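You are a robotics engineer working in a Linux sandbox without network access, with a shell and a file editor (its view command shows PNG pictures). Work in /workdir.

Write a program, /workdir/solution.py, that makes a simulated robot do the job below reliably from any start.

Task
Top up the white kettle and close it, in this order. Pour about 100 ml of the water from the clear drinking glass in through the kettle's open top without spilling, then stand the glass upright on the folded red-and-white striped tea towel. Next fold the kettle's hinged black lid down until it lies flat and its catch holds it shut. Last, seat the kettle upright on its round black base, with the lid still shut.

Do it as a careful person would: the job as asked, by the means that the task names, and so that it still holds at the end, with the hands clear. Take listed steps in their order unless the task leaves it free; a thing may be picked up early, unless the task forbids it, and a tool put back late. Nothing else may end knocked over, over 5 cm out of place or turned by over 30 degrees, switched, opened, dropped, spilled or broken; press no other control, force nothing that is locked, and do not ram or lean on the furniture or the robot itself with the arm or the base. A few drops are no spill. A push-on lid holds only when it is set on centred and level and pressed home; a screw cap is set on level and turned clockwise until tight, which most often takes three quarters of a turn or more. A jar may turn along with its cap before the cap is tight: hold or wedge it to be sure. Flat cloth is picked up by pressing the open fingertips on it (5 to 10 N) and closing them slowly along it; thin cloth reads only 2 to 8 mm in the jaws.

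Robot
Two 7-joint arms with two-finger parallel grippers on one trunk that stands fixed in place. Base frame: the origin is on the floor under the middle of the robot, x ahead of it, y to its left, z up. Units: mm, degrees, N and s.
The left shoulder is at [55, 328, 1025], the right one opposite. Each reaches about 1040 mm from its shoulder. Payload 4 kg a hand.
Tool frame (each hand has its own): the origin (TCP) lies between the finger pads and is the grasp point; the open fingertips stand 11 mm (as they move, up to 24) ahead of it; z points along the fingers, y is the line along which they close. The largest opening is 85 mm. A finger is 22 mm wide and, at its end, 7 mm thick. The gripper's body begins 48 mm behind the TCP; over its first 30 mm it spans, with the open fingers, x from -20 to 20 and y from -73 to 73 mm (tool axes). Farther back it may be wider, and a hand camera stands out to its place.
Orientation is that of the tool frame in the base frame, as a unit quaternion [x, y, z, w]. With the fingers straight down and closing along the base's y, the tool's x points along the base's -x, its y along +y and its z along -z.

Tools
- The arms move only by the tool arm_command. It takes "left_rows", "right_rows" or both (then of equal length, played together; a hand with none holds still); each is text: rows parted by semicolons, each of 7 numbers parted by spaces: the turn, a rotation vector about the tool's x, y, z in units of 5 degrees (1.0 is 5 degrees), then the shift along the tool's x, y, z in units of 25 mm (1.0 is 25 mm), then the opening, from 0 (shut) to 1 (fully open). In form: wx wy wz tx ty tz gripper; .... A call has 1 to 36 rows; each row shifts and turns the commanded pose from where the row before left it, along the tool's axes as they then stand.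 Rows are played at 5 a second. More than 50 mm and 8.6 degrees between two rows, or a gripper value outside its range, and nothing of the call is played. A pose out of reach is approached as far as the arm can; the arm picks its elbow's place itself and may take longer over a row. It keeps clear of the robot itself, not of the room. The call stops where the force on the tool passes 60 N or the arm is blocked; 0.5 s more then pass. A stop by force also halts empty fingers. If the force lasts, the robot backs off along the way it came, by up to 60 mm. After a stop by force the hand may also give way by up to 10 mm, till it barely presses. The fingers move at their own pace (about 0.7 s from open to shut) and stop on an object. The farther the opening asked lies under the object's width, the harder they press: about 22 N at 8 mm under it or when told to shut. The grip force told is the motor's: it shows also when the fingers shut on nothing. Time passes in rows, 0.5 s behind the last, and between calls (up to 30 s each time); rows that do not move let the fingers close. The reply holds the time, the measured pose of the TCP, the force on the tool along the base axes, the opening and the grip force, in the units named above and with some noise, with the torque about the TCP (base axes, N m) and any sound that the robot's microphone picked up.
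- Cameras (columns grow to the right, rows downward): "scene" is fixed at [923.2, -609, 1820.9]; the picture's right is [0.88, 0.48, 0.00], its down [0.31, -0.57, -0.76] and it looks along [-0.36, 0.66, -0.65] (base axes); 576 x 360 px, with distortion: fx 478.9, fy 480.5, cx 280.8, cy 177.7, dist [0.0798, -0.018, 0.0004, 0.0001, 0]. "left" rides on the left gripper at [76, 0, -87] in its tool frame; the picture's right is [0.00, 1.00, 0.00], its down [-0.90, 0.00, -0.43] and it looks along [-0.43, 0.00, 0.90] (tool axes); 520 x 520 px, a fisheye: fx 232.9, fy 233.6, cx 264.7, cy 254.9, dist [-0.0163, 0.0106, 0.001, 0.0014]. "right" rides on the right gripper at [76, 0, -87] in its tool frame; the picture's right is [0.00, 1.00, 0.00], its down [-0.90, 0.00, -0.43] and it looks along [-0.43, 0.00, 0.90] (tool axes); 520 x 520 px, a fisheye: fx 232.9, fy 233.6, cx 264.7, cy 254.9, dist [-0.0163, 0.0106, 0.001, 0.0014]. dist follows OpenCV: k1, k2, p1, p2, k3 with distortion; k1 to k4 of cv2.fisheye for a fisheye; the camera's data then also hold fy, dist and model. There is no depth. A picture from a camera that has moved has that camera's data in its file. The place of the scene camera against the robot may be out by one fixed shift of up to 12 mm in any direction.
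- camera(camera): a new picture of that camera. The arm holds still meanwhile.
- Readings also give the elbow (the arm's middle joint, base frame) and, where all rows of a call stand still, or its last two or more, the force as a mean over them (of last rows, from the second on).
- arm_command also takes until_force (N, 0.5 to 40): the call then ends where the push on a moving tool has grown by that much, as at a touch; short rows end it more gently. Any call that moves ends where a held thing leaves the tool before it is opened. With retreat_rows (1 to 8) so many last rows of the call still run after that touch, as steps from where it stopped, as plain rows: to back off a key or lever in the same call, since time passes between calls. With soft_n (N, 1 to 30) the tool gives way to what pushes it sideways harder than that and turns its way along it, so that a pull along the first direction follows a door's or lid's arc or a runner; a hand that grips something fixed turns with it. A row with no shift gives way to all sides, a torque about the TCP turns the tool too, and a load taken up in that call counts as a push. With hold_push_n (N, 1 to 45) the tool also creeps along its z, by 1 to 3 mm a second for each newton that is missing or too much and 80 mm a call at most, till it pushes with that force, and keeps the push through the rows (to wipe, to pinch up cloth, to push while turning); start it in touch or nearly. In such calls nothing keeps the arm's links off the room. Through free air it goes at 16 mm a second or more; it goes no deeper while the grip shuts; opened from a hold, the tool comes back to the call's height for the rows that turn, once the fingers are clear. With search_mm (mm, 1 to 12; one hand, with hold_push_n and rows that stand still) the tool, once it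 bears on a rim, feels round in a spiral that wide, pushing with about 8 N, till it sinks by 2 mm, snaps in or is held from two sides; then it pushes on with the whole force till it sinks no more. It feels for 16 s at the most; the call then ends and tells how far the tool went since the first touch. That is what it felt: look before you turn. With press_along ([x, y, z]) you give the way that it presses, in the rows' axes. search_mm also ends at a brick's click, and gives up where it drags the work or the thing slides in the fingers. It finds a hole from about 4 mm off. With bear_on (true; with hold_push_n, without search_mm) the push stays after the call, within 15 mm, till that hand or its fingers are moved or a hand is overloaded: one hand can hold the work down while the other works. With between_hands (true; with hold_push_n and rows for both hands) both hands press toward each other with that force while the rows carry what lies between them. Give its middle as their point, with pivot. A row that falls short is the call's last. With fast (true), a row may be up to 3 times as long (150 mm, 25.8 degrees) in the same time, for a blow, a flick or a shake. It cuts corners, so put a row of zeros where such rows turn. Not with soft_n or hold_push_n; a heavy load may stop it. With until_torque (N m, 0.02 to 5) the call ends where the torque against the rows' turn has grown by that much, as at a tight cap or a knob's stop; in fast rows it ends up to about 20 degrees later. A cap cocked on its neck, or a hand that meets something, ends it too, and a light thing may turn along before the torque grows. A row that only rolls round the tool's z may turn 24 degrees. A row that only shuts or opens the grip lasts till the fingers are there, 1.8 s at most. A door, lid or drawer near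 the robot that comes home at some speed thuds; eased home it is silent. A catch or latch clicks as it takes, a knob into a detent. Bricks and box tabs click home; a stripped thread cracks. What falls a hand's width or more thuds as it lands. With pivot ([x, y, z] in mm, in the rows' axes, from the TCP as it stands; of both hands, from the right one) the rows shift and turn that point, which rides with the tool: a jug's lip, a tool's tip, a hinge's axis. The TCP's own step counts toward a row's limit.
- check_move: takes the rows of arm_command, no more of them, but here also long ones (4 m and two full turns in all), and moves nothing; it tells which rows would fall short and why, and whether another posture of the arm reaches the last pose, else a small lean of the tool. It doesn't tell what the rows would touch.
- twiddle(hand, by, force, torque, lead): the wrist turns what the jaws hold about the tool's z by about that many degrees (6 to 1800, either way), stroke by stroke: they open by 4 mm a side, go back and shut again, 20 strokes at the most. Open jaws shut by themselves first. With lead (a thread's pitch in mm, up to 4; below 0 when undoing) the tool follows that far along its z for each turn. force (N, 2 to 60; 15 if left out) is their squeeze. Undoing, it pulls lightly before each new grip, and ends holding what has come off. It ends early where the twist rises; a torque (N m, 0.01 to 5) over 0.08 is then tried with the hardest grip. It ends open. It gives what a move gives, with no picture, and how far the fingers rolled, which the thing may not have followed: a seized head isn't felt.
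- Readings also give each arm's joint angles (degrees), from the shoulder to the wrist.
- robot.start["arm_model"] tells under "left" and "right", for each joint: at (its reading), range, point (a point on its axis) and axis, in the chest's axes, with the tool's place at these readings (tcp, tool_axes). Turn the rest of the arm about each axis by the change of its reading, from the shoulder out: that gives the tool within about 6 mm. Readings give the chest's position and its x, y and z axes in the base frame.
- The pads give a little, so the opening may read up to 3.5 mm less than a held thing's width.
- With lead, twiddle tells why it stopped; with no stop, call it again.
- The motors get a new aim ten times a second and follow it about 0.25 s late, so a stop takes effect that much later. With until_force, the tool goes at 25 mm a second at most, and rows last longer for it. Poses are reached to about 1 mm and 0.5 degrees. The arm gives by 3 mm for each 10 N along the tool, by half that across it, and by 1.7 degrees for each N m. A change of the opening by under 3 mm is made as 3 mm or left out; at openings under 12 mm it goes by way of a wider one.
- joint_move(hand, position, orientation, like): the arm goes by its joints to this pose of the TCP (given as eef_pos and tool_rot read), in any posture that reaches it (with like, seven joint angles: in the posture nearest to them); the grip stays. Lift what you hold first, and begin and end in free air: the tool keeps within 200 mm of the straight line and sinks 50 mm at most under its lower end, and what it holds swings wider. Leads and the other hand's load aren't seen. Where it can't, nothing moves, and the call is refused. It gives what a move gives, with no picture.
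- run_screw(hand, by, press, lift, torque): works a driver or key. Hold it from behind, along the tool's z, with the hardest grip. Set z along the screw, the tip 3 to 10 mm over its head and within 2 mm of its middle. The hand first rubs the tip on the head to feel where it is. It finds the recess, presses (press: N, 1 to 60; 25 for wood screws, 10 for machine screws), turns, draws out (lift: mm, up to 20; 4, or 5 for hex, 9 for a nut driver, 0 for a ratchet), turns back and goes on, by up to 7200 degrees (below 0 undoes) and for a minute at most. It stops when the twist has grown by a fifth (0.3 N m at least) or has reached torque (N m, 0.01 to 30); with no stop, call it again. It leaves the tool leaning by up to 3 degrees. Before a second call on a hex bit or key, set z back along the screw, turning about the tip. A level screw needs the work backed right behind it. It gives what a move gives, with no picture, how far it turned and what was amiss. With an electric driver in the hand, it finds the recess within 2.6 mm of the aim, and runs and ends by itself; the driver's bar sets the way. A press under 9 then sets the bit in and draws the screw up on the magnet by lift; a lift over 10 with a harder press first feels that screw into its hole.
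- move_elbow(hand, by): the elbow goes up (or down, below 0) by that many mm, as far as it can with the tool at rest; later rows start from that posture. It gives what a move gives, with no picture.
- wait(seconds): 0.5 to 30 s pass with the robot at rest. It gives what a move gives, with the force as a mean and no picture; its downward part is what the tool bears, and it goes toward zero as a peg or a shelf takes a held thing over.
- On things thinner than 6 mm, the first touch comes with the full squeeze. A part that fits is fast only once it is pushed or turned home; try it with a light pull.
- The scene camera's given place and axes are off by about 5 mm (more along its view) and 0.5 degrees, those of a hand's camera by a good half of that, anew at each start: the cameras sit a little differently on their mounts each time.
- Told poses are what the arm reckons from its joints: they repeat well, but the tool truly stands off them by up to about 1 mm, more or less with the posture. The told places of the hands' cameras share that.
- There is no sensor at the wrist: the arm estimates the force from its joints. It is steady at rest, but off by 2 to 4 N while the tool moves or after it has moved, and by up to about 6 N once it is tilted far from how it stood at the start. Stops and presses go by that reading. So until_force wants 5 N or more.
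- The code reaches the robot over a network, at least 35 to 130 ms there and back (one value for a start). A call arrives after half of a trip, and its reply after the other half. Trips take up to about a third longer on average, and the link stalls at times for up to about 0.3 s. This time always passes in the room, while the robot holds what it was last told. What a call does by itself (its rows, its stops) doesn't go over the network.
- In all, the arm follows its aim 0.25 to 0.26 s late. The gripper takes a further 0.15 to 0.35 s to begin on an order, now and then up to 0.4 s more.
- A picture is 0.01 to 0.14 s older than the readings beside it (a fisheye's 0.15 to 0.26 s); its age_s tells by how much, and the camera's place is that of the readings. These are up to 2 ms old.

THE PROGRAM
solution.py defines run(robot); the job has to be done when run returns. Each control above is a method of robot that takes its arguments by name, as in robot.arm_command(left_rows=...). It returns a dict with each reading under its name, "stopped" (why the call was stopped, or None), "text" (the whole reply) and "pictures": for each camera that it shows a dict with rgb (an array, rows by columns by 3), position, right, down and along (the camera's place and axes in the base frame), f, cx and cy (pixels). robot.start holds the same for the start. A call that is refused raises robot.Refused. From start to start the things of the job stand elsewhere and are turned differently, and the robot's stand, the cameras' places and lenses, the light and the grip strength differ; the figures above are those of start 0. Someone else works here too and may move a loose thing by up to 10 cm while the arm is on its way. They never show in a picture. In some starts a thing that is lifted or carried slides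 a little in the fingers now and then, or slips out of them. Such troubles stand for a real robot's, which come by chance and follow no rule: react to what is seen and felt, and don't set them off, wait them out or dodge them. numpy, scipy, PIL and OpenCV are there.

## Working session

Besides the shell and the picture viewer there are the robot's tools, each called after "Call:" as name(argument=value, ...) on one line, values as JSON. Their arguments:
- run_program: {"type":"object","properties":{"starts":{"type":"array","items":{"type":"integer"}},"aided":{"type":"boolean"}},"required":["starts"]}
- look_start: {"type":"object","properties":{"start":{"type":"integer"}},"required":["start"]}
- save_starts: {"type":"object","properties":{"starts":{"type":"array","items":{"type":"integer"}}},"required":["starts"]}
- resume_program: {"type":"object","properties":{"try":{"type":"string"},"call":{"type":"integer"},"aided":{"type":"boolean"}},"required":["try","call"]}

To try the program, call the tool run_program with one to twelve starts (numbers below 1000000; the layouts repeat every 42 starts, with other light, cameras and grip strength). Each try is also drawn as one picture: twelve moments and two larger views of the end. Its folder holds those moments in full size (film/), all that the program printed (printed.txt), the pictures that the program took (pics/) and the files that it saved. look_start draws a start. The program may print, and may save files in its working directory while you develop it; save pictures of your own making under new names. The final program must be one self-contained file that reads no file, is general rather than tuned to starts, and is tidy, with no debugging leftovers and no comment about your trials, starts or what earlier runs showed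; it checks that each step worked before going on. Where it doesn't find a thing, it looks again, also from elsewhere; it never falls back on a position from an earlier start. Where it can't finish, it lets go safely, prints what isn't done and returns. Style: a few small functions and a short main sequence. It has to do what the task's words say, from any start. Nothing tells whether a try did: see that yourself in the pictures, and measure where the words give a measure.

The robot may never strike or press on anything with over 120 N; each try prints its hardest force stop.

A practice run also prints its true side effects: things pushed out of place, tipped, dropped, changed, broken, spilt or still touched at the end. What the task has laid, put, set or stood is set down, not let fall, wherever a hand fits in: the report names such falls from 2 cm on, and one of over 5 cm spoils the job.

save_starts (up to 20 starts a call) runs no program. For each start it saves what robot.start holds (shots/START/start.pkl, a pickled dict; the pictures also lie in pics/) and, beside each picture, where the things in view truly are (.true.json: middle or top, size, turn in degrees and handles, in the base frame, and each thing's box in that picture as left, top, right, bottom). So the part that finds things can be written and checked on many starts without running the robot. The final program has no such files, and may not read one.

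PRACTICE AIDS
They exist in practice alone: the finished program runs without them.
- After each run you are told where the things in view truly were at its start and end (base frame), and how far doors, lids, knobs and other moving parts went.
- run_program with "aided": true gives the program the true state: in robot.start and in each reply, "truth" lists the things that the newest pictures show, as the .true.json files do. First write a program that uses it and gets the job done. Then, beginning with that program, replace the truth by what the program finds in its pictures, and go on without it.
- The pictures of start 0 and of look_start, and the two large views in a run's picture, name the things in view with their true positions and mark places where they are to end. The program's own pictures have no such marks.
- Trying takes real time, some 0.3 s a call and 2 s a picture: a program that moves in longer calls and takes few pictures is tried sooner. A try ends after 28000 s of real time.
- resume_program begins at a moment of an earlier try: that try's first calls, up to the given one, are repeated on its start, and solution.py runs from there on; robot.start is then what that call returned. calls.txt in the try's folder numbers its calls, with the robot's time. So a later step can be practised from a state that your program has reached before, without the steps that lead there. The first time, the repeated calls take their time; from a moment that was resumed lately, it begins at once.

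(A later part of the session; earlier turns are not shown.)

```bash
cd /workdir/dev; cat p4.py
```

```text
# ---------------------------------------------------------------- the steps

PORTION = 100.0


def overlook(arm, middle):
    """Raise the arm over the worktop; gives three pictures from its hand and one of the scene."""
    raised, views, pictures = arm.pose, overview(arm, middle), []
    raised[:3, 3] = arm.shoulder + 300 * heading(bearing(raised[:3, 3] - arm.shoulder)) + 255 * UP
    arm.go([raised])
    arm.unwind(arm.postures(views[0][None], 0, np.zeros(7))[0])
    for view in views:
        arm.go([view])
        pictures.append(arm.look())
    return [hand for hand, _ in pictures] + [pictures[-1][1]]


def calibrate(arm, pictures, plane):
    """Learn from the granite how the cameras sit and show colours; gives the corrected pictures and the bare granite."""
    errors = camera_errors(pictures, plane)
    kinds = [0, 0, 0, 1]
    pictures = [Picture(picture.data, picture.body, errors[kind]) for picture, kind in zip(pictures, kinds)]
    bare = bare_worktop(pictures[:3], plane)
    spots = plane[bare][None, ::7]
    colours = [picture.sample(cv2.blur(picture.colour, (7, 7)), spots)[picture.sees(spots, NO_SPHERES)] for picture in pictures]
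    learnt = [(errors[0], np.median(np.vstack(colours[:3]), 0)), (errors[1], np.median(colours[3], 0))]
    arm.cameras = dict(zip(arm.cameras, learnt))
    return [Picture(picture.data, picture.body, *learnt[kind]) for picture, kind in zip(pictures, kinds)], bare


def find_all(arm, world, pictures, middle):
    """Find the things; while some are hidden, look behind the kettle and around the worktop."""
    for turn in (0, 60, -60, 180):
        if discover(pictures, world):
            return
        kettle = world.get("kettle", pose(middle))[:3, 3]
        spot = kettle + 160 * heading(bearing(kettle - pictures[0].eye) + turn) + 40 * UP
        if turn and set(SEEN) - set(world) <= set(BYSTANDERS):
            return
        print(' again', end='')
        if go_to(arm, world, view_plans(world, spot)) is not None:
            pictures.append(arm.look()[0])
    raise Unfinished("not all things can be found")


def survey(robot):
    """Choose the arm that is nearer to the work, and find the walls and the things."""
    middle = worktop_middle(Picture(robot.start["pictures"]["scene"]))
    arm, idle = sorted((Arm(robot, hand) for hand in ("left", "right")),
                       key=lambda arm: np.linalg.norm(arm.shoulder - middle))
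    arm.other = idle
    plane = middle + grid(*[np.arange(-600, 600, 2.5)] * 2, [0])[:, :, 0]
    pictures, bare = calibrate(arm, overlook(arm, middle), plane)
    normals, distances = find_walls(plane, bare, arm.shoulder)
    tiles = plane[::24, ::24].reshape(-1, 3)
    tiles = tiles[(cKDTree(plane[bare][::5]).query(tiles)[0] < 240) & np.all(tiles @ normals.T < distances + 10, 1)]
    idle_limbs = line([*idle.chain(idle.joints)[1][1:], idle.pose[:3, 3]], 25)
    own_body = np.vstack([idle_limbs[:, None] + 5.5 * STAR, MAST[:, None] + 4 * STAR]).reshape(-1, 3)
    world = World((normals, distances), own_body, tiles)
    find_all(arm, world, pictures, middle)
    footprints = np.vstack([placed(world[name], SHAPES[name]) for name in world if name not in BYSTANDERS])
    world.walls = normals, np.maximum(distances, np.max(footprints @ normals.T, 0) + 2)
    world.found = dict(world)
    return arm, world


def travel(arm, world, plan, lean):
    """Go to the plan's start; if need be, the empty hand first unwinds its wrist high over the worktop."""
    room, start = Room(arm, world, (), arm.load, arm.width), (arm.pose, arm.lean)
    legs = room.route(start, arm.joints, plan, lean)
    if not legs and not arm.load:
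        yaw = bearing(world["kettle"][:3, 3] + world["towel"][:3, 3] - 2 * arm.shoulder)
        rests = {bend: arm.senses * [yaw, 8, 0, 90, 0, bend, 0] for bend in (-20, 20)}
        for rest in rests.values():
            legs = legs or room.route((arm.chain(rest)[0], 0), rest, plan, lean)
            if legs:
                break
        rising = legs and room.route(start, arm.joints, [arm.chain(rests[np.copysign(20, arm.joints[5])])[0]], 0)
        if not rising:
            print(' cannot', end='')
            return False
        print(' unwind', end='')
        for leg in rising:
            arm.take(*leg)
        arm.unwind(rests[np.copysign(20, arm.joints[5])])
        arm.take([arm.chain(rest)[0]], [rest])
    for leg in legs or ():
        arm.take(*leg)
    print(' cannot' if legs is None else '', end='')
    return legs is not None


def go_to(arm, world, plans, touched=(), to_hold=None):
    """Go to the start of the best plan that can be reached; gives its key, or None."""
    room = Room(arm, world, touched, arm.load or to_hold, arm.width)
    for key, lean in itertools.islice(ranked(room, plans, arm.pose), 12):
        with contextlib.suppress(arm.robot.Refused):
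            if travel(arm, world, plans[key], lean):
                return key
    return None


def look_for(arm, world, name):
    """Search for a thing from several places around the one where it was last seen."""
    for spot in world[name][:3, 3] + ring(120, 40, 4):
        if go_to(arm, world, view_plans(world, spot, arm.load)) is not None:
            if observe(arm, world, name):
                return
            score, place = search(arm.look(), world, name, world.tiles)
            if score > 1.2 * SEEN[name]:
                world[name] = place
                return
    raise Unfinished(f"the {name} cannot be found")


def approach(arm, world, name, planner, touching=True, to_hold=None):
    """Go to the start of the best plan and look at the thing from there; plan anew if something has moved."""
    for attempt in range(5):
        key, before = go_to(arm, world, planner(), (name,) * touching, to_hold), world.but()
        if key is None:
            raise NoWay(f"there is no clear way to the {name}")
        if not observe(arm, world, name) and not attempt and not arm.hooks:
            look_for(arm, world, name)
        elif all(apart(before[other], world[other])[0] < 15 for other in before if other != arm.holding):
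            plans = planner()
            if key in plans:
                return key, plans[key]
    raise Unfinished(f"the {name} does not stay in its place")


def inspect(arm, world, name):
    approach(arm, world, name, lambda: view_plans(world, world[name][:3, 3] + 20 * UP), touching=False)


def arrange_kettle(arm, world, score):
    """Slide and turn the kettle, stroke by stroke, if that makes room for the steps to come."""
    for _ in range(8):
        stroke = next_stroke(arm, world, score)
        if stroke is None:
            return
        print(' arrange', np.round([apart(stroke, np.eye(4))[0], turn_of(stroke)[2]]), end='')
        arm.grip(PINCH_OPENING)
        try:
            _, plan = approach(arm, world, "kettle", lambda: pinch_plans(world, world["kettle"] @ stroke))
        except NoWay:
            return
        arm.follow(plan[:2], 15, until_force=15)
        if apart(arm.pose, plan[1])[0] < 5 and 3 < arm.grip(0) < 28:
            arm.guide(plan[1:-1])
            world["kettle"] = world["kettle"] @ stroke
            plan.reverse()
        arm.grip(PINCH_OPENING)
        arm.go(plan[:1], 15)
        observe(arm, world, "kettle")


def set_down(arm, expected):
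    """Lower the tool until it bears at the expected height, or again and again above it."""
    for _ in range(3):
        arm.follow([pose(-8 * UP) @ expected], 3, until_force=8)
        if arm.pose[2, 3] < expected[2, 3] + 3:
            return
    print(' down %.1f' % (arm.pose[2, 3] - expected[2, 3]), end='')


def take_glass(arm, world):
    """Lift the glass; if it slides in the fingers as it comes up, set it down and take it anew."""
    unhindered = {pitch: glass_score(arm, world.but(kettle=pose(-1000 * UP)), pitch) for pitch in GLASS_GRIPS}
    pitch = max(GLASS_GRIPS, key=lambda pitch: unhindered[pitch] - pitch / 3)
    arrange_kettle(arm, world, lambda world: min(pour_score(arm, world, pitch),
                                                 ENOUGH + glass_score(arm, world, pitch) - unhindered[pitch]))
    arm.grip(OPEN)
    inspect(arm, world, "glass")
    for attempt in range(4):
        _, plan = approach(arm, world, "glass", lambda: take_plans(world, glass_grip(pitch)))
        arm.go(plan[:2], 12)
        arm.load, arm.first_grip, world.fill = ("glass", glass_grip(pitch)), glass_grip(pitch), 0
        arm.taken_from = arm.pose @ arm.first_grip
        arm.grip(0)
        if arm.holds():
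            arm.follow(plan[2:], 6)
        if arm.holds():
            observe(arm, world)
            if apart(arm.load[1], arm.first_grip)[0] < 12 or attempt > 1:
                return
            print(' regrasp', end='')
            set_down(arm, arm.taken_from @ np.linalg.inv(arm.load[1]))
        world["glass"], arm.load = arm.taken_from, None
        arm.grip(OPEN)
        arm.go(plan[:1], 15)
    raise Unfinished("the glass cannot be held")


def pour(arm, world):
    """Gauge the water, tilt the glass as far as keeps all but the portion, gauge again and top up if need be."""
    if not arm.load:
        take_glass(arm, world)
    (yaw, side), plan = approach(arm, world, "kettle", lambda: pour_plans(world, arm.load[1]), False)
    if arm.heard_click or not world.lid_angle:
        raise Unfinished("the kettle's lid is not open")

    def tilt(end, step):
        start = np.degrees(np.arccos(min((arm.pose @ arm.load[1])[2, 2], 1)))
        tilts = np.linspace(start, end, 2 + int(abs(end - start) / step))[1:]
        arm.glide([pouring(world, arm.load[1], yaw, side, angle) for angle in tilts], 20)

    def gauge(*tilts):
        for angle in tilts:
            tilt(angle, 6)
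            track_load(arm, world, arm.look())
        return VOLUMES[world.fill.argmax()]

    try:
        left = gauge(0, 15, 30)
        aim = world.to_keep = world.to_keep or max(left - PORTION, 15)
        for _ in range(3):
            if left < world.to_keep + 10:
                break
            print(' water %.0f' % left, end='')
            tilt(tilt_to_keep(aim), 2)
            arm.call("wait", seconds=2)
            world.fill = -np.abs(VOLUMES - world.to_keep)
            left = gauge(30, 10, 20, 30)
            print(' -> %.0f' % left, end='')
            aim -= left - world.to_keep
    finally:
        tilt(0, 6)
    arm.go(plan[:1], 20)
    if abs(left - world.to_keep) > 25:
        raise Unfinished(f"{PORTION + world.to_keep - left:.0f} ml were poured")


def stand_glass(arm, world):
    if not arm.load:
        take_glass(arm, world)
    _, plan = approach(arm, world, "towel", lambda: stand_plans(world, arm.load[1]))
    arm.go(plan[:2], 15)
    set_down(arm, plan[2])
    world["glass"], arm.load = pose([*(arm.pose @ arm.load[1])[:2, 3], WORKTOP + TOWEL_TOP]), None
    arm.grip(OPEN)
    arm.go(plan[3:], 12)
    if not observe(arm, world, "glass"):
        inspect(arm, world, "glass")
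    if apart(world["glass"], world["towel"])[0] > 55:
        raise Unfinished("the glass does not stand on the towel")
    world.done_with = "glass", "towel"


def seat_scores(arm, world):
    return {side: seat_score(arm, world, kettle_grip(side))[0] for side in (1, -1)}


def draw_base(arm, world):
    """Draw the base a little nearer, if the arm is too weak to hold the kettle over it."""
    if max(seat_scores(arm, world).values()) < 0 and apart(world["base"], world.found["base"])[0] < 10:
        pull = 35 * heading(bearing(arm.shoulder - world["base"][:3, 3]))
        print(' draw', end='')
        arm.grip(0)
        with contextlib.suppress(NoWay):
            arm.go(approach(arm, world, "base", lambda: draw_plans(world, pull))[1], 5)
            world["base"] = pose(pull) @ world["base"]
            observe(arm, world, "base")


def best_side(arm, world):
    """Make the kettle ready for shutting and lifting, and tell from which side to hook its handle."""
    draw_base(arm, world)
    seats = seat_scores(arm, world)

    def carry_score(world, side):
        return min(hook_score(arm, world, side), ENOUGH + seats[side] - max(seats.values()))

    print(' seats', np.round(list(seats.values())), end='')
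    arrange_kettle(arm, world, lambda world: min(lid_score(arm, world), max(carry_score(world, side) for side in seats)))
    return max(seats, key=lambda side: carry_score(world, side))


def shut_lid(arm, world):
    """Push the lid down until its catch clicks and it is seen to stay flat."""
    best_side(arm, world)
    arm.grip(0)
    for _ in range(3):
        _, plan = approach(arm, world, "kettle", lambda: lid_plans(world))
        arm.follow(plan[:-2], 12)
        set_down(arm, plan[-2])
        arm.go(plan[-1:])
        world.lid_angle = 0 if arm.heard_click else world.lid_angle
        observe(arm, world, "kettle")
        if arm.heard_click and not world.lid_angle:
            return
    if world.lid_angle:
        raise Unfinished("the lid does not stay shut")


def hook_kettle(arm, world, side):
    """Hook the handle and lift the kettle; tells whether its weight is on the hand."""
    arm.grip(OPEN)
    inspect(arm, world, "kettle")
    grip = kettle_grip(side)
    _, plan = approach(arm, world, "kettle", lambda: {side: hook_plan(world, side)}, to_hold=("kettle", grip))
    arm.go(plan[:2], 12)
    unloaded, arm.taken_from = arm.weight, world["kettle"]
    arm.go(plan[2:3], 5)
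    arm.grip(HOOK_OPENING)
    arm.load = "kettle", grip @ pose((-5, 9 * side, 4), (side, 3, 2 * side))
    arm.go([pose(22 * UP) @ plan[2]], 4)
    print(' lift %.0f' % (arm.weight - unloaded), end='')
    if arm.weight - unloaded < 8:
        arm.go(plan[2:3], 4)
        return False
    arm.go(plan[3:], 6)
    observe(arm, world)
    return True


def off_centre(world):
    return np.hypot(*(world["kettle"] - world["base"])[:2, 3])


def lower_kettle(arm, world):
    """Bring the kettle down into the base; go up and down again while its cord draws the base aside."""
    short = seat_score(arm, world, arm.load[1])[1]
    print(' short', short, end='')
    yaw, plan = approach(arm, world, "base", lambda: seat_plans(arm, world, arm.load[1], short))
    arm.go(plan[:2], 6)
    for attempt in range(4):
        if attempt:
            arm.follow([pose(14 * UP) @ arm.pose], 3)
        observe(arm, world, "base")
        if short:
            arm.follow(seat_plans(arm, world, arm.load[1], short)[yaw][2:3], 3)
            observe(arm, world, "base")
        plan = seat_plans(arm, world, arm.load[1], short)[yaw]
        arm.follow([plan[2], pose(-1 * UP) @ plan[3]], 2)
        observe(arm, world, "base")
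        print(' off', (world["kettle"] - world["base"])[:3, 3], 'F%.0f' % arm.weight, end='')
        if off_centre(world) < 6:
            return


def unhook(arm, world):
    """Let the kettle stand where it is, and draw the hand out of its handle."""
    side = min((1, -1), key=lambda side: apart(kettle_grip(side), arm.load[1])[1])
    kettle = arm.pose @ arm.load[1]
    arm.follow([pose(-5 * UP) @ arm.pose], 3)
    arm.load, arm.opening = None, OPEN
    world["kettle"] = pose([*kettle[:2, 3], WORKTOP], bearing(kettle[:3, 0]) * UP)
    world["kettle"][2, 3] += BASE_FLOOR * (off_centre(world) < 40)
    away, low = hook_plan(world, side)[:2]
    arm.go([low, low, away], 6)
    observe(arm, world, "kettle")


def seat_kettle(arm, world):
    arm.grip(OPEN)
    inspect(arm, world, "base")
    for _ in range(3):
        if hook_kettle(arm, world, best_side(arm, world)):
            lower_kettle(arm, world)
        unhook(arm, world)
        inspect(arm, world, "kettle")
        observe(arm, world, "base")
        print(' final', (world["kettle"] - world["base"])[:2, 3], end='')
        if world.lid_angle:
            shut_lid(arm, world)
        if off_centre(world) < 10:
            return
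    raise Unfinished("the kettle does not sit on its base")


def let_go(arm, world):
    """Put a load back where it came from or, failing that, down where it is; then back off and look."""
    if arm.load and arm.holds():
        place = arm.pose @ arm.load[1]
        place = pose([*place[:2, 3], WORKTOP], bearing(place[:3, 0]) * UP)
        for spot in (arm.taken_from, place):
            down = spot @ np.linalg.inv(arm.load[1])
            if go_to(arm, world, {"back": [pose(60 * UP) @ down, down]}, ("base",)):
                break
        arm.follow([pose(10 * UP) @ down], 5, until_force=20)
        set_down(arm, down)
    if arm.hooks:
        return unhook(arm, world)
    if arm.load:
        world["glass"], arm.load = pose([*(arm.pose @ arm.load[1])[:2, 3], WORKTOP]), None
    arm.grip(max(arm.opening, PINCH_OPENING) if arm.width < 50 else OPEN)
    arm.follow([pose(30 * UP) @ arm.pose @ pose(-70 * UP)], 10)
    observe(arm, world)


def attempt(step, arm, world):
    """Do a step, with a second go after trouble. Tells whether it is done."""
    for _ in range(2):
        try:
            step(arm, world)
            return True
        except (Unfinished, arm.robot.Refused) as trouble:
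            print(f"Trouble: {trouble}.")
            with contextlib.suppress(Unfinished, arm.robot.Refused):
                let_go(arm, world)
    return False


STEPS = {pour: "pouring the water", stand_glass: "standing the glass on the towel",
         shut_lid: "shutting the lid", seat_kettle: "seating the kettle on its base"}


def run(robot):
    to_do = list(STEPS)
    try:
        arm, world = survey(robot)
        while to_do and attempt(to_do[0], arm, world):
            del to_do[0]
    except (Unfinished, robot.Refused) as trouble:
        print(f"Trouble: {trouble}.")
    print("Not done: " + ", ".join(STEPS[step] for step in to_do) + "." if to_do else "All done.")
```

```bash
cd /workdir/dev; cat p3.py
```

```text
# ---------------------------------------------------------------- the things

GLASS_TOP, GLASS_RADIUS = 92.0, 39.0
KETTLE_TOP, MOUTH_RADIUS = 196.0, 61.0
HINGE, LID_OPEN = np.array([63.0, 0.0, 199.0]), 82.0
HANDLE = line([(66, 0, 178), (108, 0, 178), (126, 0, 158), (126, 0, 55), (108, 0, 35), (78, 0, 35)])
TOWEL_TOP, BASE_FLOOR, BASE_TOP, BASE_RADIUS = 17.0, 17.0, 23.0, 89.5
STAR = 11 * np.vstack([np.eye(3), -np.eye(3)])


def lid_frame(angle):
    """The lid's frame in the kettle's; it lies along -x from the hinge."""
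    return pose(HINGE, (0, angle, 0))


def lid_shape(angle):
    lid = lathe((61, 0), (20, 12), (12, 28)) - [61, 0, 0]
    return placed(lid_frame(angle), lid[lid[:, 0] > -110])


MAST = line([(-30, 0, 900), (-30, 0, 1600)], 25)
SWITCH = line([(78, 0, 20), (115, 0, 20)]) @ pose(turn=59 * UP)[:3, :3]
SHAPES = {"kettle": np.vstack([lathe((78, 0), (78, 20), (MOUTH_RADIUS, KETTLE_TOP)),
                               line([(-64, 0, 165), (-81, 0, KETTLE_TOP)]),
                               (np.vstack([HANDLE, SWITCH])[:, None] + STAR).reshape(-1, 3)]),
          "glass": lathe((34, 0), (GLASS_RADIUS + 1, GLASS_TOP)),
          "towel": grid(np.arange(-80, 81, 16), np.arange(-80, 81, 16), [TOWEL_TOP]).reshape(-1, 3),
          "base": lathe((BASE_RADIUS, 0), (BASE_RADIUS, BASE_TOP)),
          "bottle": lathe((31, 0), (31, 130), (18, 165), (18, 188)),
          "tin": lathe((37, 0), (37, 82))}


class World(dict):
    """The pose of each thing by its name, with the walls, the robot's resting parts and the lid's angle."""

    def __init__(self, walls, own_body, tiles=None):
        self.walls, self.own_body, self.tiles = walls, own_body, tiles
        self.lid_angle, self.found, self.done_with = LID_OPEN, {}, ()
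        self.fill, self.to_keep = 0, None

    def shape(self, name):
        return np.vstack([SHAPES[name], lid_shape(self.lid_angle)]) if name == "kettle" else SHAPES[name]

    def but(self, **poses):
        """A copy in which the named things stand elsewhere."""
        other = copy.copy(self)
        other.update(poses)
        return other


# ---------------------------------------------------------------- planning

ENOUGH, LEAST = 25.0, 5.0
SHOULDER_TORQUE = 35.3
LEANS = np.array([0, 20, -20, 40, -40, 60, -60, 80, -80])


def hand_spheres(opening):
    half = opening / 2
    paired = np.array([(0, half + 4, 8, 10), (0, half + 5, -12, 11), (0, half + 10, -35, 15),
                       (0, 30 + 0.55 * half, -62, 21), (0, 14, -105, 36), (50, 22, -162, 28)])
    single = [(0, 0, -70, 22), (76, 0, -97, 26), (0, 0, -140, 40), (0, 0, -180, 40), (0, 0, -220, 40),
              (0, 0, -260, 42), (0, 0, -HAND, 55)]
    return np.vstack([paired, paired * [1, -1, 1, 1], single])


class Room:
    """Tells by how many mm a way keeps clear of the things, the walls and the ends of the arm's reach and strength."""

    def __init__(self, arm, world, without=(), held=None, opening=OPEN):
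        self.arm, self.walls, self.spheres = arm, world.walls, hand_spheres(opening)
        name, grip = held or (None, None)
        self.kettle_in_hand = grip[:3, 3] if name == "kettle" else None
        if held and name not in without:
            load = placed(grip, world.shape(name)[::5 if name == "glass" else 13])
            self.spheres = np.vstack([self.spheres, np.c_[load, np.zeros(len(load))]])
        self.things = cKDTree(np.vstack([world.own_body] + [
            placed(world[other], world.shape(other)) for other in world if other not in (name, *without)]))

    def clearance(self, points):
        walls = np.min(self.walls[1] - points @ self.walls[0].T, -1, initial=np.inf)
        return np.min([self.things.query(points, distance_upper_bound=110)[0], walls], 0)

    def strength(self, poses, elbows):
        """The torque that the second joint has to spare where it bears the kettle, at 20 mm for each N m."""
        if self.kettle_in_hand is None:
            return np.inf
        foot = placed(poses, self.kettle_in_hand[None])
        arms = [(point - self.arm.shoulder)[..., :2] for point in (elbows, wrist_of(poses)[:, None], poses[:, None, :3, 3], foot)]
        moment = sum(weight * arm for weight, arm in zip((19.5, 19.4, 10.4, 15.0), arms)) / 1000
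        spare = SHOULDER_TORQUE - np.sum(moment * unit(arms[0]), -1)
        return np.where(foot[..., 2] > WORKTOP + 35, LEAST + 20 * spare, np.inf)

    def margins(self, poses, leans, by_rows=False):
        """The margin at each pose for each lean. In rows the elbow drifts with the wrist, most if that is straight."""
        wrists = wrist_of(poses)[:, None]
        span = np.linalg.norm(wrists - self.arm.shoulder, axis=-1)
        reach = np.minimum(UPPER_ARM + FOREARM - span, span - 250) + 0 * leans
        if reach.min() < -10:
            return reach
        elbows = self.arm.elbow_for(wrists, leans[..., None])
        bend = np.degrees(np.arccos(np.sum(unit(wrists - elbows) * poses[:, None, :3, 2], -1).clip(-1, 1)))
        limb = np.concatenate([np.linspace(wrists, elbows, 5)[1:], [elbows + by_rows * (wrists - wrists[0])]])
        limb = np.minimum(self.clearance(limb), limb[..., 2] - WORKTOP) - np.reshape([45, 45, 50, 65, 65], (-1, 1, 1))
        centres = placed(poses, self.spheres[:, :3])
        hand = np.minimum(self.clearance(centres), centres[..., 2] - WORKTOP + 15) - self.spheres[:, 3]
        wrist = np.minimum(2 * (115 - bend), 8 + bend if by_rows else np.inf)
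        return np.min(np.broadcast_arrays(reach, wrist, limb.min(0), hand.min(1, keepdims=True),
                                          self.strength(poses, elbows)), 0)

    def scores(self, plan):
        """The plan's least margin for each lean of the elbow."""
        return self.margins(blend(plan, 25, 12), LEANS, by_rows=True).min(0)

    def best_score(self, plans):
        best = -np.inf
        for plan in plans.values():
            if best < ENOUGH:
                best = max(best, self.scores(plan).max())
        return min(best, ENOUGH)

    def detours(self, start, goal):
        """States above and around the ends and the middle of a way."""
        middle = blend([start[0], goal[0]], np.inf, np.inf, 2)[1]
        for place, lean, up in itertools.product((start[0], middle, goal[0]), {start[1], goal[1]}, (0, 80, 170, 270)):
            ahead, out = (heading(bearing(way)) for way in (place[:3, 2], place[:3, 3] - self.arm.shoulder))
            for shift in (0 * out, -110 * ahead, -200 * out, 130 * out):
                yield pose(shift + up * UP) @ place, lean
        for place, swing, up in itertools.product((start, goal), (-40, 40), (0, 170)):
            yield pose(up * UP) @ place[0], place[1] + swing

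    def leg(self, start, end):
        """The close poses from one (pose, lean) state to another, with their leans and margins."""
        poses = blend([start[0], end[0]], 25, 5, abs(end[1] - start[1]) / 5)
        leans = np.linspace(start[1], end[1], len(poses))[:, None]
        return poses, leans, self.margins(poses, leans)

    def route(self, start, joints, plan, lean):
        """The shortest and clearest legs to a plan's start, after which the joints can follow it; None if there are none."""
        arm, goal = self.arm, (plan[0], lean)
        least = min(LEAST, *(self.leg(end, end)[2].min() - 3 for end in (start, goal)))
        states = [start, goal] + [via for via in self.detours(start, goal) if self.leg(via, via)[2].min() > LEAST]
        places = np.array([np.r_[place[:3, 3], wrist_of(place), 3 * lean] for place, lean in states])
        lengths = np.linalg.norm(places[:, None] - places, axis=2) + 60 * (1 - np.eye(len(states)))
        queue, reached, best = [], {}, (np.inf, None)

        def branch(here, cost, joints, legs):
            for there in set(range(1, len(states))) - {here}:
                estimate = cost + lengths[here, there] + lengths[there, 1]
                heapq.heappush(queue, (estimate, len(queue), id(legs), cost, here, there, joints, legs))

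        branch(0, 0, joints, [])
        for _ in range(600):
            if not queue or queue[0][0] > 0.8 * best[0]:
                break
            *_, cost, here, there, joints, legs = heapq.heappop(queue)
            poses, leans, margins = self.leg(states[here], states[there])
            postures = arm.postures(poses, leans, joints)
            cost += lengths[here, there] * (1 + np.mean(np.maximum(2 * ENOUGH - margins, 0) ** 2) / 400)
            node = (there, *np.sign(postures[-1, [1, 5]]))
            if margins.min() > least and arm.allows(postures) and cost < reached.get(node, np.inf):
                reached[node], legs = cost, legs + [(poses[1:], postures[1:])]
                branch(there, cost, postures[-1], legs)
                if there == 1 and cost < best[0] and self.suits(plan, lean, postures[-1]):
                    best = cost, legs
        return best[1]

    def suits(self, plan, lean, joints):
        """Whether the joints can follow the plan. An open, level hand needs its wrist bent upward, to turn its load later."""
        picking = self.arm.opening == OPEN and plan[0][2, 2] > -0.52 and len(plan) > 1
        return not (picking and joints[5] > 0) and self.arm.allows(self.arm.postures(blend(plan, 25, 5), lean, joints))


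def ranked(room, plans, start):
    """The keys and leans of the plans that are clear and suit the joints; the clearest and nearest come first."""
    choices, tried = [], []
    for key, plan in plans.items():
        mm, degrees = apart(start, plan[0])
        for lean, score in zip(LEANS, room.scores(plan)):
            if score > LEAST:
                effort = mm / 150 + degrees / 30 + abs(lean) / 40
                choices.append((min(score, ENOUGH) * (1 - effort / 40) + min(score, 1.5 * ENOUGH) / 10, key, lean))
    for _, key, lean in sorted(choices, key=lambda choice: -choice[0]):
        joints = room.arm.postures(plans[key][0][None], lean, np.zeros(7))[0]
        flipped = joints - [0, 0, 0, 0, np.copysign(180, joints[4]), 2 * joints[5], np.copysign(180, joints[6])]
        if tried.count(key) < 2 and (room.suits(plans[key], lean, joints) or room.suits(plans[key], lean, flipped)):
            tried.append(key)
            yield key, lean


YAWS = range(-180, 180, 10)
CAMERA = np.array([76.0, 0.0, -87.0])
PINCH_OPENING, HOOK_OPENING = 38.0, 60.0
GLASS_GRIPS = {15: (55, 6), 30: (32, 5)}


def glass_grip(pitch):
    """The glass's pose in the tool; a steeper hand takes it nearer to its rim."""
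    under_rim, short = GLASS_GRIPS[pitch]
    return np.linalg.inv(tool((-short, 0, GLASS_TOP - under_rim), 0, pitch))


def kettle_grip(side):
    """The kettle's pose in the tool: one finger hooks under the handle's bend, the other backs its bar."""
    return np.linalg.inv(tool((125.5, 14 * side, 121), 90 * side, 10, 50 * side))


def view_plans(world, point, load=None):
    """Poses that look at the point past the kettle; a load stays upright."""
    if load:
        views = [pose(point + 150 * UP - 230 * heading(yaw), yaw * UP) @ np.linalg.inv(load[1]) for yaw in YAWS]
    else:
        views = [tool(point + rise * UP - back * heading(yaw), yaw, pitch)
                 for yaw in YAWS for pitch, back, rise in ((30, 230, 160), (35, 150, 130), (60, 60, 170))]
    spheres = blockers(world, "glass")
    spheres = spheres * (np.linalg.norm((spheres[:, :3] - point)[:, :2], axis=1).min(initial=np.inf) > 40)
    return {key: [view] for key, view in enumerate(views) if not hidden(placed(view, CAMERA[None]), point, spheres)}


def take_plans(world, grip):
    plans = {}
    for yaw in YAWS:
        grasp = pose(world["glass"][:3, 3], yaw * UP) @ np.linalg.inv(grip)
        plans[yaw] = [pose(-80 * heading(yaw) + 10 * UP) @ grasp, grasp, pose(50 * UP) @ grasp]
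    return plans


def pouring(world, grip, yaw, side, tilt):
    """The tool's pose with the glass tilted sideways and its lip just past the mouth's middle."""
    toward = heading(yaw + 90 * side)
    height = KETTLE_TOP + np.interp(tilt, [0, 35, 60], [125, 98, 72])
    lip = world["kettle"][:3, 3] + 10 * toward + height * UP
    upright = pose(lip - GLASS_RADIUS * toward - GLASS_TOP * UP, yaw * UP)
    return turned(upright, tilt * np.cross(UP, toward), lip) @ np.linalg.inv(grip)


def pour_plans(world, grip):
    plans = {}
    for yaw, side in itertools.product(YAWS, (1, -1)):
        tilts = [pouring(world, grip, yaw, side, tilt) for tilt in (0, 25, 50, 77)]
        plans[yaw, side] = [pose(-110 * heading(yaw) + 10 * UP) @ tilts[0], *tilts]
    return plans


def stand_plans(world, grip):
    plans = {}
    for yaw in YAWS:
        down = pose(world["towel"][:3, 3] + TOWEL_TOP * UP, yaw * UP) @ np.linalg.inv(grip)
        back = -heading(yaw)
        plans[yaw] = [pose(80 * back + 90 * UP) @ down, pose(20 * UP) @ down, down, pose(75 * back + 20 * UP) @ down]
    return plans


def pinch_plans(world, goal):
    """Pinch the kettle's handle or rim, where the hand clears the lid, and slide the kettle to the goal."""
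    kettle, hand, lid = world["kettle"], hand_spheres(PINCH_OPENING), cKDTree(lid_shape(world.lid_angle))
    pinches = [tool((120, 0, 165), 180, pitch) for pitch in (20, 40)]
    pinches += [tool((105, 0, 176), yaw, pitch) for yaw, pitch in ((180, 70), (0, 70), (0, 50))]
    for spot, side, pitch in itertools.product((-135, -115, -95, -75, 75, 95, 115, 135), (90, -90), (45, 60, 80)):
        pinches.append(tool(54 * heading(spot) + 5 * heading(spot + side) + (KETTLE_TOP - 12) * UP, spot + side, pitch))
    ways = [(pose(60 * UP) @ pinch, pinch) for pinch in pinches]
    if apart(kettle, goal)[0] < 20:
        bars = [tool((126, 0, 100), yaw, pitch) for pitch in (10, 30) for yaw in range(80, 281, 25)]
        ways += [(bar @ pose(-60 * UP), bar @ pose(5 * UP)) for bar in bars]
    plans = {}
    for key, (ready, pinch) in enumerate(ways):
        if np.min(lid.query(placed(blend([ready, pinch], 10, 90), hand[:, :3]))[0] - hand[:, 3]) > 8:
            plans[key] = [kettle @ ready, *blend([kettle, goal], 25, 10) @ pinch, goal @ ready]
    return plans


def lid_plans(world):
    """From the side, the shut fingertips follow the back of the lid down, beside its knob."""
    plans = {}
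    for side, yaw, pitch in itertools.product((1, -1), (70, 90, 110, 135, 160), (25, 35, 50)):
        def pushing(angle, gap):
            tip = lid_frame(angle) @ [-86, -28 * side, gap, 1]
            return world["kettle"] @ tool(tip[:3], yaw * side, pitch) @ pose(-18 * UP)

        ready = pushing(LID_OPEN, 42)
        arc = [pushing(angle, 18) for angle in np.linspace(LID_OPEN, 12, 7)]
        plans[side, yaw, pitch] = [ready @ pose(-90 * UP), ready, *arc, pushing(0, 18), pushing(0, 78)]
    return plans


def draw_plans(world, pull):
    """The shut fingertips press on the base's dish and draw it along."""
    plans = {}
    for yaw, pitch in itertools.product(YAWS, (35, 50)):
        press = tool(world["base"][:3, 3] + pull + BASE_FLOOR * UP, yaw, pitch) @ pose((11, 0, -21))
        plans[yaw, pitch] = [pose(shift) @ press for shift in (60 * UP, -7 * UP, pull - 7 * UP, pull + 60 * UP)]
    return plans


def hook_plan(world, side):
    hooked = world["kettle"] @ np.linalg.inv(kettle_grip(side))
    low = pose(-14 * UP) @ hooked
    return [low @ pose(-70 * UP), low, hooked, pose(95 * UP) @ hooked]


def seat_plans(arm, world, grip, short):
    """Come down short of a base that is too far off for the arm's strength, and go on just over its rim."""
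    base, plans = world["base"][:3, 3], {}
    inward = short * heading(bearing(arm.shoulder - base))
    for yaw in range(-180, 180, 5):
        seated = pose(base + BASE_FLOOR * UP, yaw * UP) @ np.linalg.inv(grip)
        plans[yaw] = [pose(shift) @ seated for shift in (inward + 85 * UP, inward + 14 * UP, 14 * UP, 0 * UP)]
    return plans


def seat_score(arm, world, grip):
    """How well the kettle can be seated with that grip, and how far short of the base it then comes down."""
    room = Room(arm, world, ("base",), ("kettle", grip), HOOK_OPENING)
    scores = {short: room.best_score(seat_plans(arm, world, grip, short)) for short in (0, 15, 30, 45, 60)}
    return max((min(score, 20) - short / 2 - 50 * (score < 3 * LEAST), short) for short, score in scores.items())


def hook_score(arm, world, side):
    return Room(arm, world, ("kettle",), ("kettle", kettle_grip(side))).best_score({side: hook_plan(world, side)})


def lid_score(arm, world):
    return Room(arm, world, ("kettle",), opening=0).best_score(lid_plans(world)) if world.lid_angle else ENOUGH


def pour_score(arm, world, pitch):
    grip = glass_grip(pitch)
    return Room(arm, world, (), ("glass", grip), 76).best_score(pour_plans(world, grip))


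def glass_score(arm, world, pitch):
    """How well the glass can be taken and stood with the hand at that pitch."""
    room, grip = Room(arm, world, ("glass", "towel")), glass_grip(pitch)
    return min(room.best_score(take_plans(world, grip)), room.best_score(stand_plans(world, grip)))


def can_slide(arm, world, stages):
    """Whether the kettle keeps clear of the other things on its way, and can be pinched for each stroke."""
    room = Room(arm, world, ("kettle",), opening=PINCH_OPENING)
    clear = room.clearance(placed(blend(stages, 15, 8), SHAPES["kettle"])).min(1)
    return clear.min() > min(clear[0] - 2, 10) and all(
        room.best_score(pinch_plans(world.but(kettle=start), end)) > 2 * LEAST for start, end in zip(stages, stages[1:]))


def next_stroke(arm, world, score):
    """The first stroke toward the place where the kettle scores best, for the least turning and drawing nearer."""
    kettle = world["kettle"]
    best, stroke, inward = score(world), None, (arm.shoulder - kettle[:3, 3]) * [1, 1, 0]
    pulls = [pull for pull in (0, 60, 120, 180) if not pull or np.linalg.norm(inward) - pull > 600]
    for cost, turn, pull in sorted((4 + abs(turn) / 25 + pull / 30, turn, pull)
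                                   for turn in range(-165, 166, 15) for pull in pulls if turn or pull):
        drawn, spun = pose(pull * unit(inward)) @ kettle, kettle @ pose(turn=turn * UP)
        goal = drawn @ pose(turn=turn * UP)
        if ENOUGH - cost > best and (value := score(world.but(kettle=goal)) - cost) > best:
            ways = ([kettle, drawn, goal], [kettle, spun, goal]) if turn and pull else ([kettle, goal],)
            for degrees, way in itertools.product((61, 31), ways):
                if can_slide(arm, world, stages := blend(way, 75, degrees)):
                    best, stroke = value, np.linalg.inv(kettle) @ stages[1]
                    break
    return stroke
```

```bash
cd /workdir/dev; cat p2a.py p2b.py p2c.py
```

```text
# ---------------------------------------------------------------- pictures

FISHEYE_ANGLE = 1.09
NO_SPHERES = np.zeros((0, 4))


def hidden(eye, points, spheres):
    """Whether each point lies behind one of the spheres."""
    rays, centres = points - eye, spheres[:, :3] - eye
    along = unit(rays) @ centres.T
    touching = np.sqrt(np.abs(np.sum(centres ** 2, 1) - spheres[:, 3] ** 2))
    return np.any((touching < along) & (along < np.linalg.norm(rays, axis=-1, keepdims=True)), -1)


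class Picture:
    """A picture with its camera's pose; the spheres of the robot's own body may block its view."""

    def __init__(self, data, body=NO_SPHERES, error=np.zeros(6), granite=0):
        self.data, self.granite = data, granite
        self.told = pose(data["position"])
        self.told[:3, :3] = np.column_stack([data["right"], data["down"], data["along"]])
        self.camera = self.told @ pose(error[:3], error[3:])
        self.eye = self.camera[:3, 3]
        self.body = body[np.linalg.norm(body[:, :3] - self.eye, axis=1) > body[:, 3]]
        self.colour = np.log(cv2.GaussianBlur(data["rgb"].astype(np.float32), (0, 0), 0.7) + 25)
        self.light = self.colour.mean(2)

    def project(self, points):
        x, y, z = np.moveaxis((points - self.eye) @ self.camera[:3, :3], -1, 0)
        k, off_axis = self.data["dist"], np.hypot(x, y) + 1e-9
        if self.data["model"] == "fisheye":
            angle = np.arctan2(off_axis, z)
            radius = np.where(angle < FISHEYE_ANGLE, angle * np.polyval([*k[::-1], 1], angle ** 2), 9)
        else:
            slope = np.minimum(off_axis / np.maximum(z, 1e-6), 1.5)
            radius = slope * np.polyval([k[4], k[1], k[0], 1], slope ** 2)
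        return np.stack([self.data["cx"] + self.data["f"] * radius * x / off_axis,
                         self.data["cy"] + self.data["fy"] * radius * y / off_axis], -1)

    def sample(self, image, points):
        """The image's values where rows of points appear; zero outside it."""
        return cv2.remap(image, self.project(points).astype(np.float32), None, cv2.INTER_LINEAR)

    def sees(self, points, spheres):
        """Whether each point is in the picture, and behind neither the robot nor one of the spheres."""
        pixels = self.project(points)
        inside = np.all((pixels > 3) & (pixels < np.subtract(self.light.shape[::-1], 4)), -1)
        return inside & ~hidden(self.eye, points, np.vstack([self.body, spheres]))

    def speckle(self):
        """How strongly each place is speckled like the granite, which reads about 1."""
        xx, yy, xy = (cv2.Sobel(self.light, -1, *order) for order in ((2, 0), (0, 2), (1, 1)))
        spots = cv2.medianBlur(np.clip(400 * np.sqrt(np.abs(xx * yy - xy * xy)), 0, 255).astype(np.uint8), 11)
        return spots.astype(np.float32) / np.percentile(spots, 96)

    def traits(self):
        """Brightness, redness and blueness of each place against the granite's, and its speckle."""
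        red, green, blue = np.moveaxis(cv2.GaussianBlur(self.colour, (0, 0), 1.5) - self.granite, -1, 0)
        return np.dstack([green, red - green, blue - green, self.speckle])

    def coolness(self):
        return 3 * (self.traits[..., 2] - self.traits[..., 1])

    def red_or_white(self):
        return self.traits[..., 0] + 2 * self.traits[..., 1]


def worktop_middle(scene):
    """The middle of the granite around the reddest patch, which is the towel."""
    plane = grid(np.arange(0, 1300, 5), np.arange(-1200, 1200, 5), [WORKTOP])[:, :, 0]
    _, redness, blueness, speckle = np.moveaxis(scene.sample(scene.traits, plane), -1, 0)
    granite = cv2.blur(speckle, (11, 11)) > 0.45
    red = cv2.blur(redness + np.minimum(blueness, 0), (21, 21)) * (cv2.blur(1.0 * granite, (61, 61)) > 0.15)
    towel = plane.reshape(-1, 3)[red.argmax()]
    return plane[granite & (np.linalg.norm(plane - towel, axis=2) < 550)].mean(0)


def overview(arm, middle):
    """Three tool poses high over the worktop that look at it from different sides."""
    yaw, distance = bearing(middle - arm.shoulder), np.hypot(*(middle - arm.shoulder)[:2])
    point = middle - 150 * heading(yaw) + 400 * UP
    pitch = np.interp(distance, [550, 770], [68, 45])
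    return [tool(point + 80 * side * heading(yaw + 90), yaw + 10 * side, pitch, -40 * side) for side in (0, -1, 1)]


def grain(picture, plane):
    """The fine pattern that the picture shows on the worktop's plane, with unit contrast."""
    flat = picture.sample(picture.light, plane)
    fine = cv2.GaussianBlur(flat, (0, 0), 1) - cv2.GaussianBlur(flat, (0, 0), 3)
    speckled = picture.sample(picture.speckle, plane) > 0.3
    return speckled * np.clip(fine / np.sqrt(cv2.GaussianBlur(fine ** 2, (0, 0), 3) + 1e-4), -2, 2)


def matches(first, second, plane):
    """Places on the plane where the two pictures show the same patch of granite."""
    a, b = grain(first, plane), grain(second, plane)
    pairs = []
    for row, column in itertools.product(range(26, len(a) - 26, 14), repeat=2):
        fit = cv2.matchTemplate(b[row - 26:row + 27, column - 26:column + 27],
                                a[row - 10:row + 11, column - 10:column + 11], cv2.TM_CCOEFF_NORMED)
        if fit.max() > 0.65 and np.sum(fit > 0.5 * fit.max()) < 22:
            fine = cv2.resize(fit, None, fx=9, fy=9, interpolation=cv2.INTER_CUBIC)
            shift = (np.array(np.unravel_index(fine.argmax(), fine.shape)) - 148) / 9
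            pairs.append([plane[row, column], plane[row, column] + (plane[1, 1] - plane[0, 0]) * [*shift, 0]])
    return np.reshape(pairs, (-1, 2, 3))


def camera_errors(pictures, plane):
    """How the hand's and the scene's camera sit off their told places: so that all views of the granite agree."""
    found = [(views, matches(*views, plane)) for views in itertools.combinations(pictures, 2)]

    def on_worktop(picture, points, errors):
        error = errors[:6] if picture.data["model"] == "fisheye" else errors[6:]
        camera = picture.told @ pose(error[:3], error[3:])
        rays = placed(camera @ np.linalg.inv(picture.told), points) - camera[:3, 3]
        return (camera[:3, 3] + rays * (WORKTOP - camera[2, 3]) / rays[:, 2:])[:, :2]

    def misfit(errors):
        gaps = [on_worktop(a, pairs[:, 0], errors) - on_worktop(b, pairs[:, 1], errors) for (a, b), pairs in found]
        return np.r_[np.vstack(gaps).ravel(), errors / np.repeat([3, 0.3, 9, 0.5], 3)]

    rough = least_squares(misfit, np.zeros(12), loss="cauchy", f_scale=5).x
    return least_squares(misfit, rough, loss="cauchy", f_scale=0.7).x.reshape(2, 6)


def bare_worktop(pictures, plane):
    """Where on the plane two pictures agree on the granite's pattern."""
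    grains = [grain(picture, plane) for picture in pictures]
    agreement = np.max([cv2.blur(a * b, (15, 15)) for a, b in itertools.combinations(grains, 2)], 0)
    return cv2.morphologyEx((agreement > 0.4).astype(np.uint8), cv2.MORPH_OPEN, np.ones((15, 15), np.uint8)) > 0


def find_walls(plane, bare, shoulder):
    """The worktop's two long edges that meet at a right angle away from the robot, as normals and distances."""
    normals = ring(1, 0, 720)
    outline = plane[bare & ~binary_erosion(bare, border_value=1)] @ normals.T
    edges = np.percentile(plane[bare][::9] @ normals.T, 98, axis=0) + np.arange(0, 60, 2)[:, None]
    votes = np.array([np.exp(-((outline - edge) / 6) ** 2).sum(0) for edge in edges])
    length, distance = votes.max(0), edges[votes.argmax(0), np.arange(len(normals))]
    length[normals @ shoulder > distance] = 0
    corner = np.argmax(length + np.roll(length, 180))
    walls = [wall for wall in (corner, corner - 180) if length[wall] > 20]
    return normals[walls], distance[walls]

# ---------------------------------------------------------------- finding the things
# An edge is three rows: a point, the way from it to the brighter side, and the surface's normal. It shows
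# where the view grazes that surface; a border between colours has a zero normal and shows from all sides.

def round_edges(profile, bright=1, step=6):
    """The outline of a round surface; the profile gives radius, height and the normal's rise."""
    return np.vstack([np.stack([ring(r, z, 48), -bright * normals, normals], 1) for r, z, rise in line(profile, step)
                      for normals in [ring(*heading(rise)[:2], 48)]])


def border(points, toward_bright):
    return np.stack(np.broadcast_arrays(points, toward_bright, 0.0), 1)


def bar_edges(curve, radius):
    """The outline of a dark bar that bends in the xz plane."""
    across = np.cross(unit(np.gradient(curve, axis=0)), [0, 1, 0])
    normals = np.vstack([x * across + [0, y, 0] for x, y, _ in ring(1, 0, 48)])
    return np.stack([np.tile(curve, (48, 1)) + radius * normals, normals, normals], 1)


def moved(transform, edges):
    return edges @ transform[:3, :3].T + np.outer([1, 0, 0], transform[:3, 3])


# For each thing: its traits in a picture, how much they vary, and the outline of what has these traits.
LOOKS = {"kettle": ((0.6, -0.09, 0.05, 0.05), (0.3, 0.06, 0.05, 0.2),
                    [(75, 13.5, -70), (78.5, 20, 0), (77.5, 45, 3), (74, 80, 6), (62, 188, 6)]),
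         "towel": ((0, 0.5, 0.03, 0), (9, 0.25, 0.1, 9), [(88, 14, -80), (88, 16, 80)]),
         "base": ((-0.5, -0.07, 0.07, 0.1), (0.18, 0.04, 0.03, 0.2), [(88, 0, -80), (89.5, 2, 0), (89, 21, 0), (87, 23, 80)]),
         "bottle": ((0.55, -0.33, 0.13, 0), (0.4, 0.1, 0.06, 9), [(30, 0, -80), (31, 3, 0), (31, 135, 0), (18, 165, 80)]),
         "tin": ((-0.1, -0.22, -0.12, 0), (0.4, 0.08, 0.07, 9), [(36, 0, -80), (37, 3, 0), (37, 72, 0)]),
         "glass": ((0.07, -0.08, 0.04, 0.45), (0.14, 0.03, 0.025, 0.2), [(32, 3, -80), (34, 6, 0), (37, 58, 0), (36, 60, 80)])}
ROUND = ("glass", "base")
BY_CHANCE = 0.08
LEAST_CONTRAST = {"kettle": 0.17, "towel": 0.45, "base": 0.12, "glass": 0.07}


def kettle_edges(lid_angle):
    lid = round_edges([(57.5, -3, -90), (58.5, -1, 0), (57.5, 1, 55), (35, 7, 75), (15, 10, 85)], -1)
    handle = line([(70, 0, 180), (100, 0, 180), (117, 0, 173), (124, 0, 156), (128.5, 0, 71), (120, 0, 51),
                   (100, 0, 42), (85, 0, 42)], 5)
    out = ring(1, 0, 72)
    mouth = out * np.interp(out[:, :1], [-1, -0.97, -0.87], [71, 63, 55.5]) + KETTLE_TOP * UP
    gauge = line([(77.5, 0, 40), (74, 0, 80), (67, 0, 143)], 4)
    return np.vstack([round_edges(LOOKS["kettle"][2], step=4), border(mouth, out), bar_edges(handle, 10.3),
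                      moved(lid_frame(lid_angle) @ pose((-61.5, 0, 0)), lid[lid[:, 0, 0] > -44]),
                      *(moved(pose(turn=(9.6 * side - 102) * UP), border(gauge, (0, side, 0))) for side in (1, -1))])


def colour_edges(name):
    """The edges of what has the thing's colour; the tin has it only on its label."""
    outline = round_edges(LOOKS[name][2])
    return np.vstack([outline, border(ring(37, 75, 48), -UP)]) if name == "tin" else outline


def exact_edges(name, lid_angle):
    """The edges by which a thing is placed exactly, each kind under the name of the image that shows it."""
    if name == "kettle":
        return {"light": kettle_edges(lid_angle)}
    if name == "towel":
        hem = line([(79, -72, 6), (79, 72, 6)], 9)
        return {"red_or_white": np.vstack([moved(pose(turn=yaw * UP), border(hem, (-depth, 0, 0)))
                                           for yaw in (0, 90, 180, 270) for depth in (2, 4, 6)])}
    dark = outline = LOOKS[name][2]
    if name == "glass":
        dark = [(38.4 + 1.4 * x, GLASS_TOP + 1.4 * y, bearing((x, y)) % 360) for x, y, _ in ring(1, 0, 12)]
    return {"light": round_edges(dark, -1), "coolness": round_edges(outline, 2.2)}


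def blockers(world, fitted):
    """Spheres inside the kettle and the glass, which hide what lies behind them."""
    lid = placed(lid_frame(world.lid_angle), np.vstack([ring(38, 4, 9), ring(12, 4, 3)]) - [60, 0, 0])
    foot = np.insert(ring(70, 8, 30 * (fitted == "base")), 3, 12, axis=1)
    inside = {"kettle": np.vstack([[(0, 0, 45, 72), (0, 0, 75, 71), (0, 0, 105, 68), (0, 0, 136, 60)], foot,
                                   np.insert(HANDLE[::2], 3, 8, axis=1), np.insert(lid, 3, 12, axis=1)]),
              "glass": np.array([(0, 0, 20, 33), (0, 0, 45, 35)]) * (fitted != "glass")}
    return np.vstack([NO_SPHERES] + [carried(world[name], inside[name]) for name in inside if name in world])


def likeness(picture, name):
    """How much each place of the picture looks like the thing, from 0 to 1."""
    traits, spread, _ = LOOKS[name]
    return cv2.blur(np.exp(-np.sum(((picture.traits - traits) / spread) ** 2, 2) / 2), (5, 5)) / 2


def small_moves(axes, sizes, about=np.zeros(3)):
    """All moves with these sizes in mm along the axes 0 to 2, and at 100 mm from the axes 3 to 5 about those."""
    moves = np.array(list(itertools.product(sizes, repeat=len(axes)))) @ np.eye(6)[list(axes)]
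    return np.array([pose(about + move[:3], 0.57 * move[3:]) for move in moves]) @ pose(-about)


class Fit:
    """Tells how well poses of a thing lay its edges on those in the pictures; a rough fit goes by its colour."""

    def __init__(self, pictures, world, name, rough=False):
        self.name, self.world = name, world
        if rough:
            self.layers = [(colour_edges(name), picture, likeness(picture, name)) for picture in pictures]
        else:
            self.layers = [(edges, picture, getattr(picture, kind))
                           for kind, edges in exact_edges(name, world.lid_angle).items() for picture in pictures]

    def in_view(self, place):
        """The layers, each with only those edges that show of a thing at the place."""
        spheres = blockers(self.world.but(**{self.name: place}), self.name)
        for edges, picture, image in self.layers:
            points, _, normals = moved(place, edges).swapaxes(0, 1)
            shown = np.abs(np.sum(unit(points - picture.eye) * normals, 1)) < 0.065
            shown[shown] = picture.sees(points[shown], spheres)
            if shown.any():
                yield edges[shown], picture, image

    def scores(self, start, moves, blur):
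        """The contrast along the edges in view, for each of the small moves in the thing's own frame."""
        total = np.zeros(len(moves))
        for edges, picture, image in self.in_view(start):
            pixel = np.linalg.norm(placed(start, edges[:, 0]) - picture.eye, axis=1, keepdims=True) / picture.data["f"]
            across = np.hypot(blur, pixel) * edges[:, 1]
            bright, dark = (picture.sample(image, placed(start @ moves, edges[:, 0] + side * across)) for side in (1, -1))
            total += np.sum(np.tanh(2 * (bright - dark)) - BY_CHANCE, 1)
        return total

    def due(self, place):
        """The least score that a thing at the place would have."""
        return LEAST_CONTRAST[self.name] * sum(len(edges) for edges, _, _ in self.in_view(place))

    def best(self, start, moves, blur, anchor=None):
        """The best score and pose of the moves; each mm from the anchor costs a point."""
        scores, places = self.scores(start, moves, blur), start @ moves
        if anchor is not None:
            scores -= np.linalg.norm((places - anchor) * [70, 70, 70, 1], axis=(1, 2))
        return scores.max(), places[scores.argmax()]

    def refine(self, start):
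        """Climb to the best pose near the start; gives its score too. Only a kettle off the worktop may tilt or rise."""
        free = self.name == "kettle" and start[2, 3] > WORKTOP + 3
        place, axes = start, range(6) if free else (0, 1) if self.name in ROUND else (0, 1, 5)
        for step in (4, 2, 1, 0.5):
            moves = small_moves(axes, [0, step, -step], free * np.array([50, 0, 130]))
            for _ in range(5):
                (score, place), last = self.best(place, moves, max(0.7 * step, 1), start), place
                if np.allclose(place, last):
                    break
        return score, place

    def settle(self, start):
        """The best score and pose of a standing thing within some 20 mm of the start, turned any way."""
        step = 1.5 if self.name == "glass" else 4
        place = self.best(start, small_moves((0, 1), np.arange(-21, 22, step)), 0.7 * step)[1]
        if self.name in ROUND:
            return self.refine(place)
        moves = small_moves((0, 1), (0, 4, -4))
        turns = best_first(self.best(place @ pose(turn=yaw * UP), moves, 3) for yaw in np.arange(0, 360, 3.75))
        return best_first(self.refine(place) for _, place in turns[:3])[0]


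def best_first(found):
    return sorted(found, key=lambda scored: -scored[0])


def candidates(pictures, world, name, tiles, count):
    """The places on the tiles, squares of 60 mm, where the outline of the thing's colour shows best."""
    fit, moves = Fit(pictures, world, name, rough=True), small_moves((0, 1), np.arange(-25, 26, 10))
    blur, found = 0.27 * LOOKS[name][2][1][0], []
    for score, place in best_first(fit.best(pose(tile), moves, blur) for tile in tiles):
        if len(found) < count and all(apart(place, other)[0] > 3 * blur for _, other in found):
            found.append((score, place))
    return found
```

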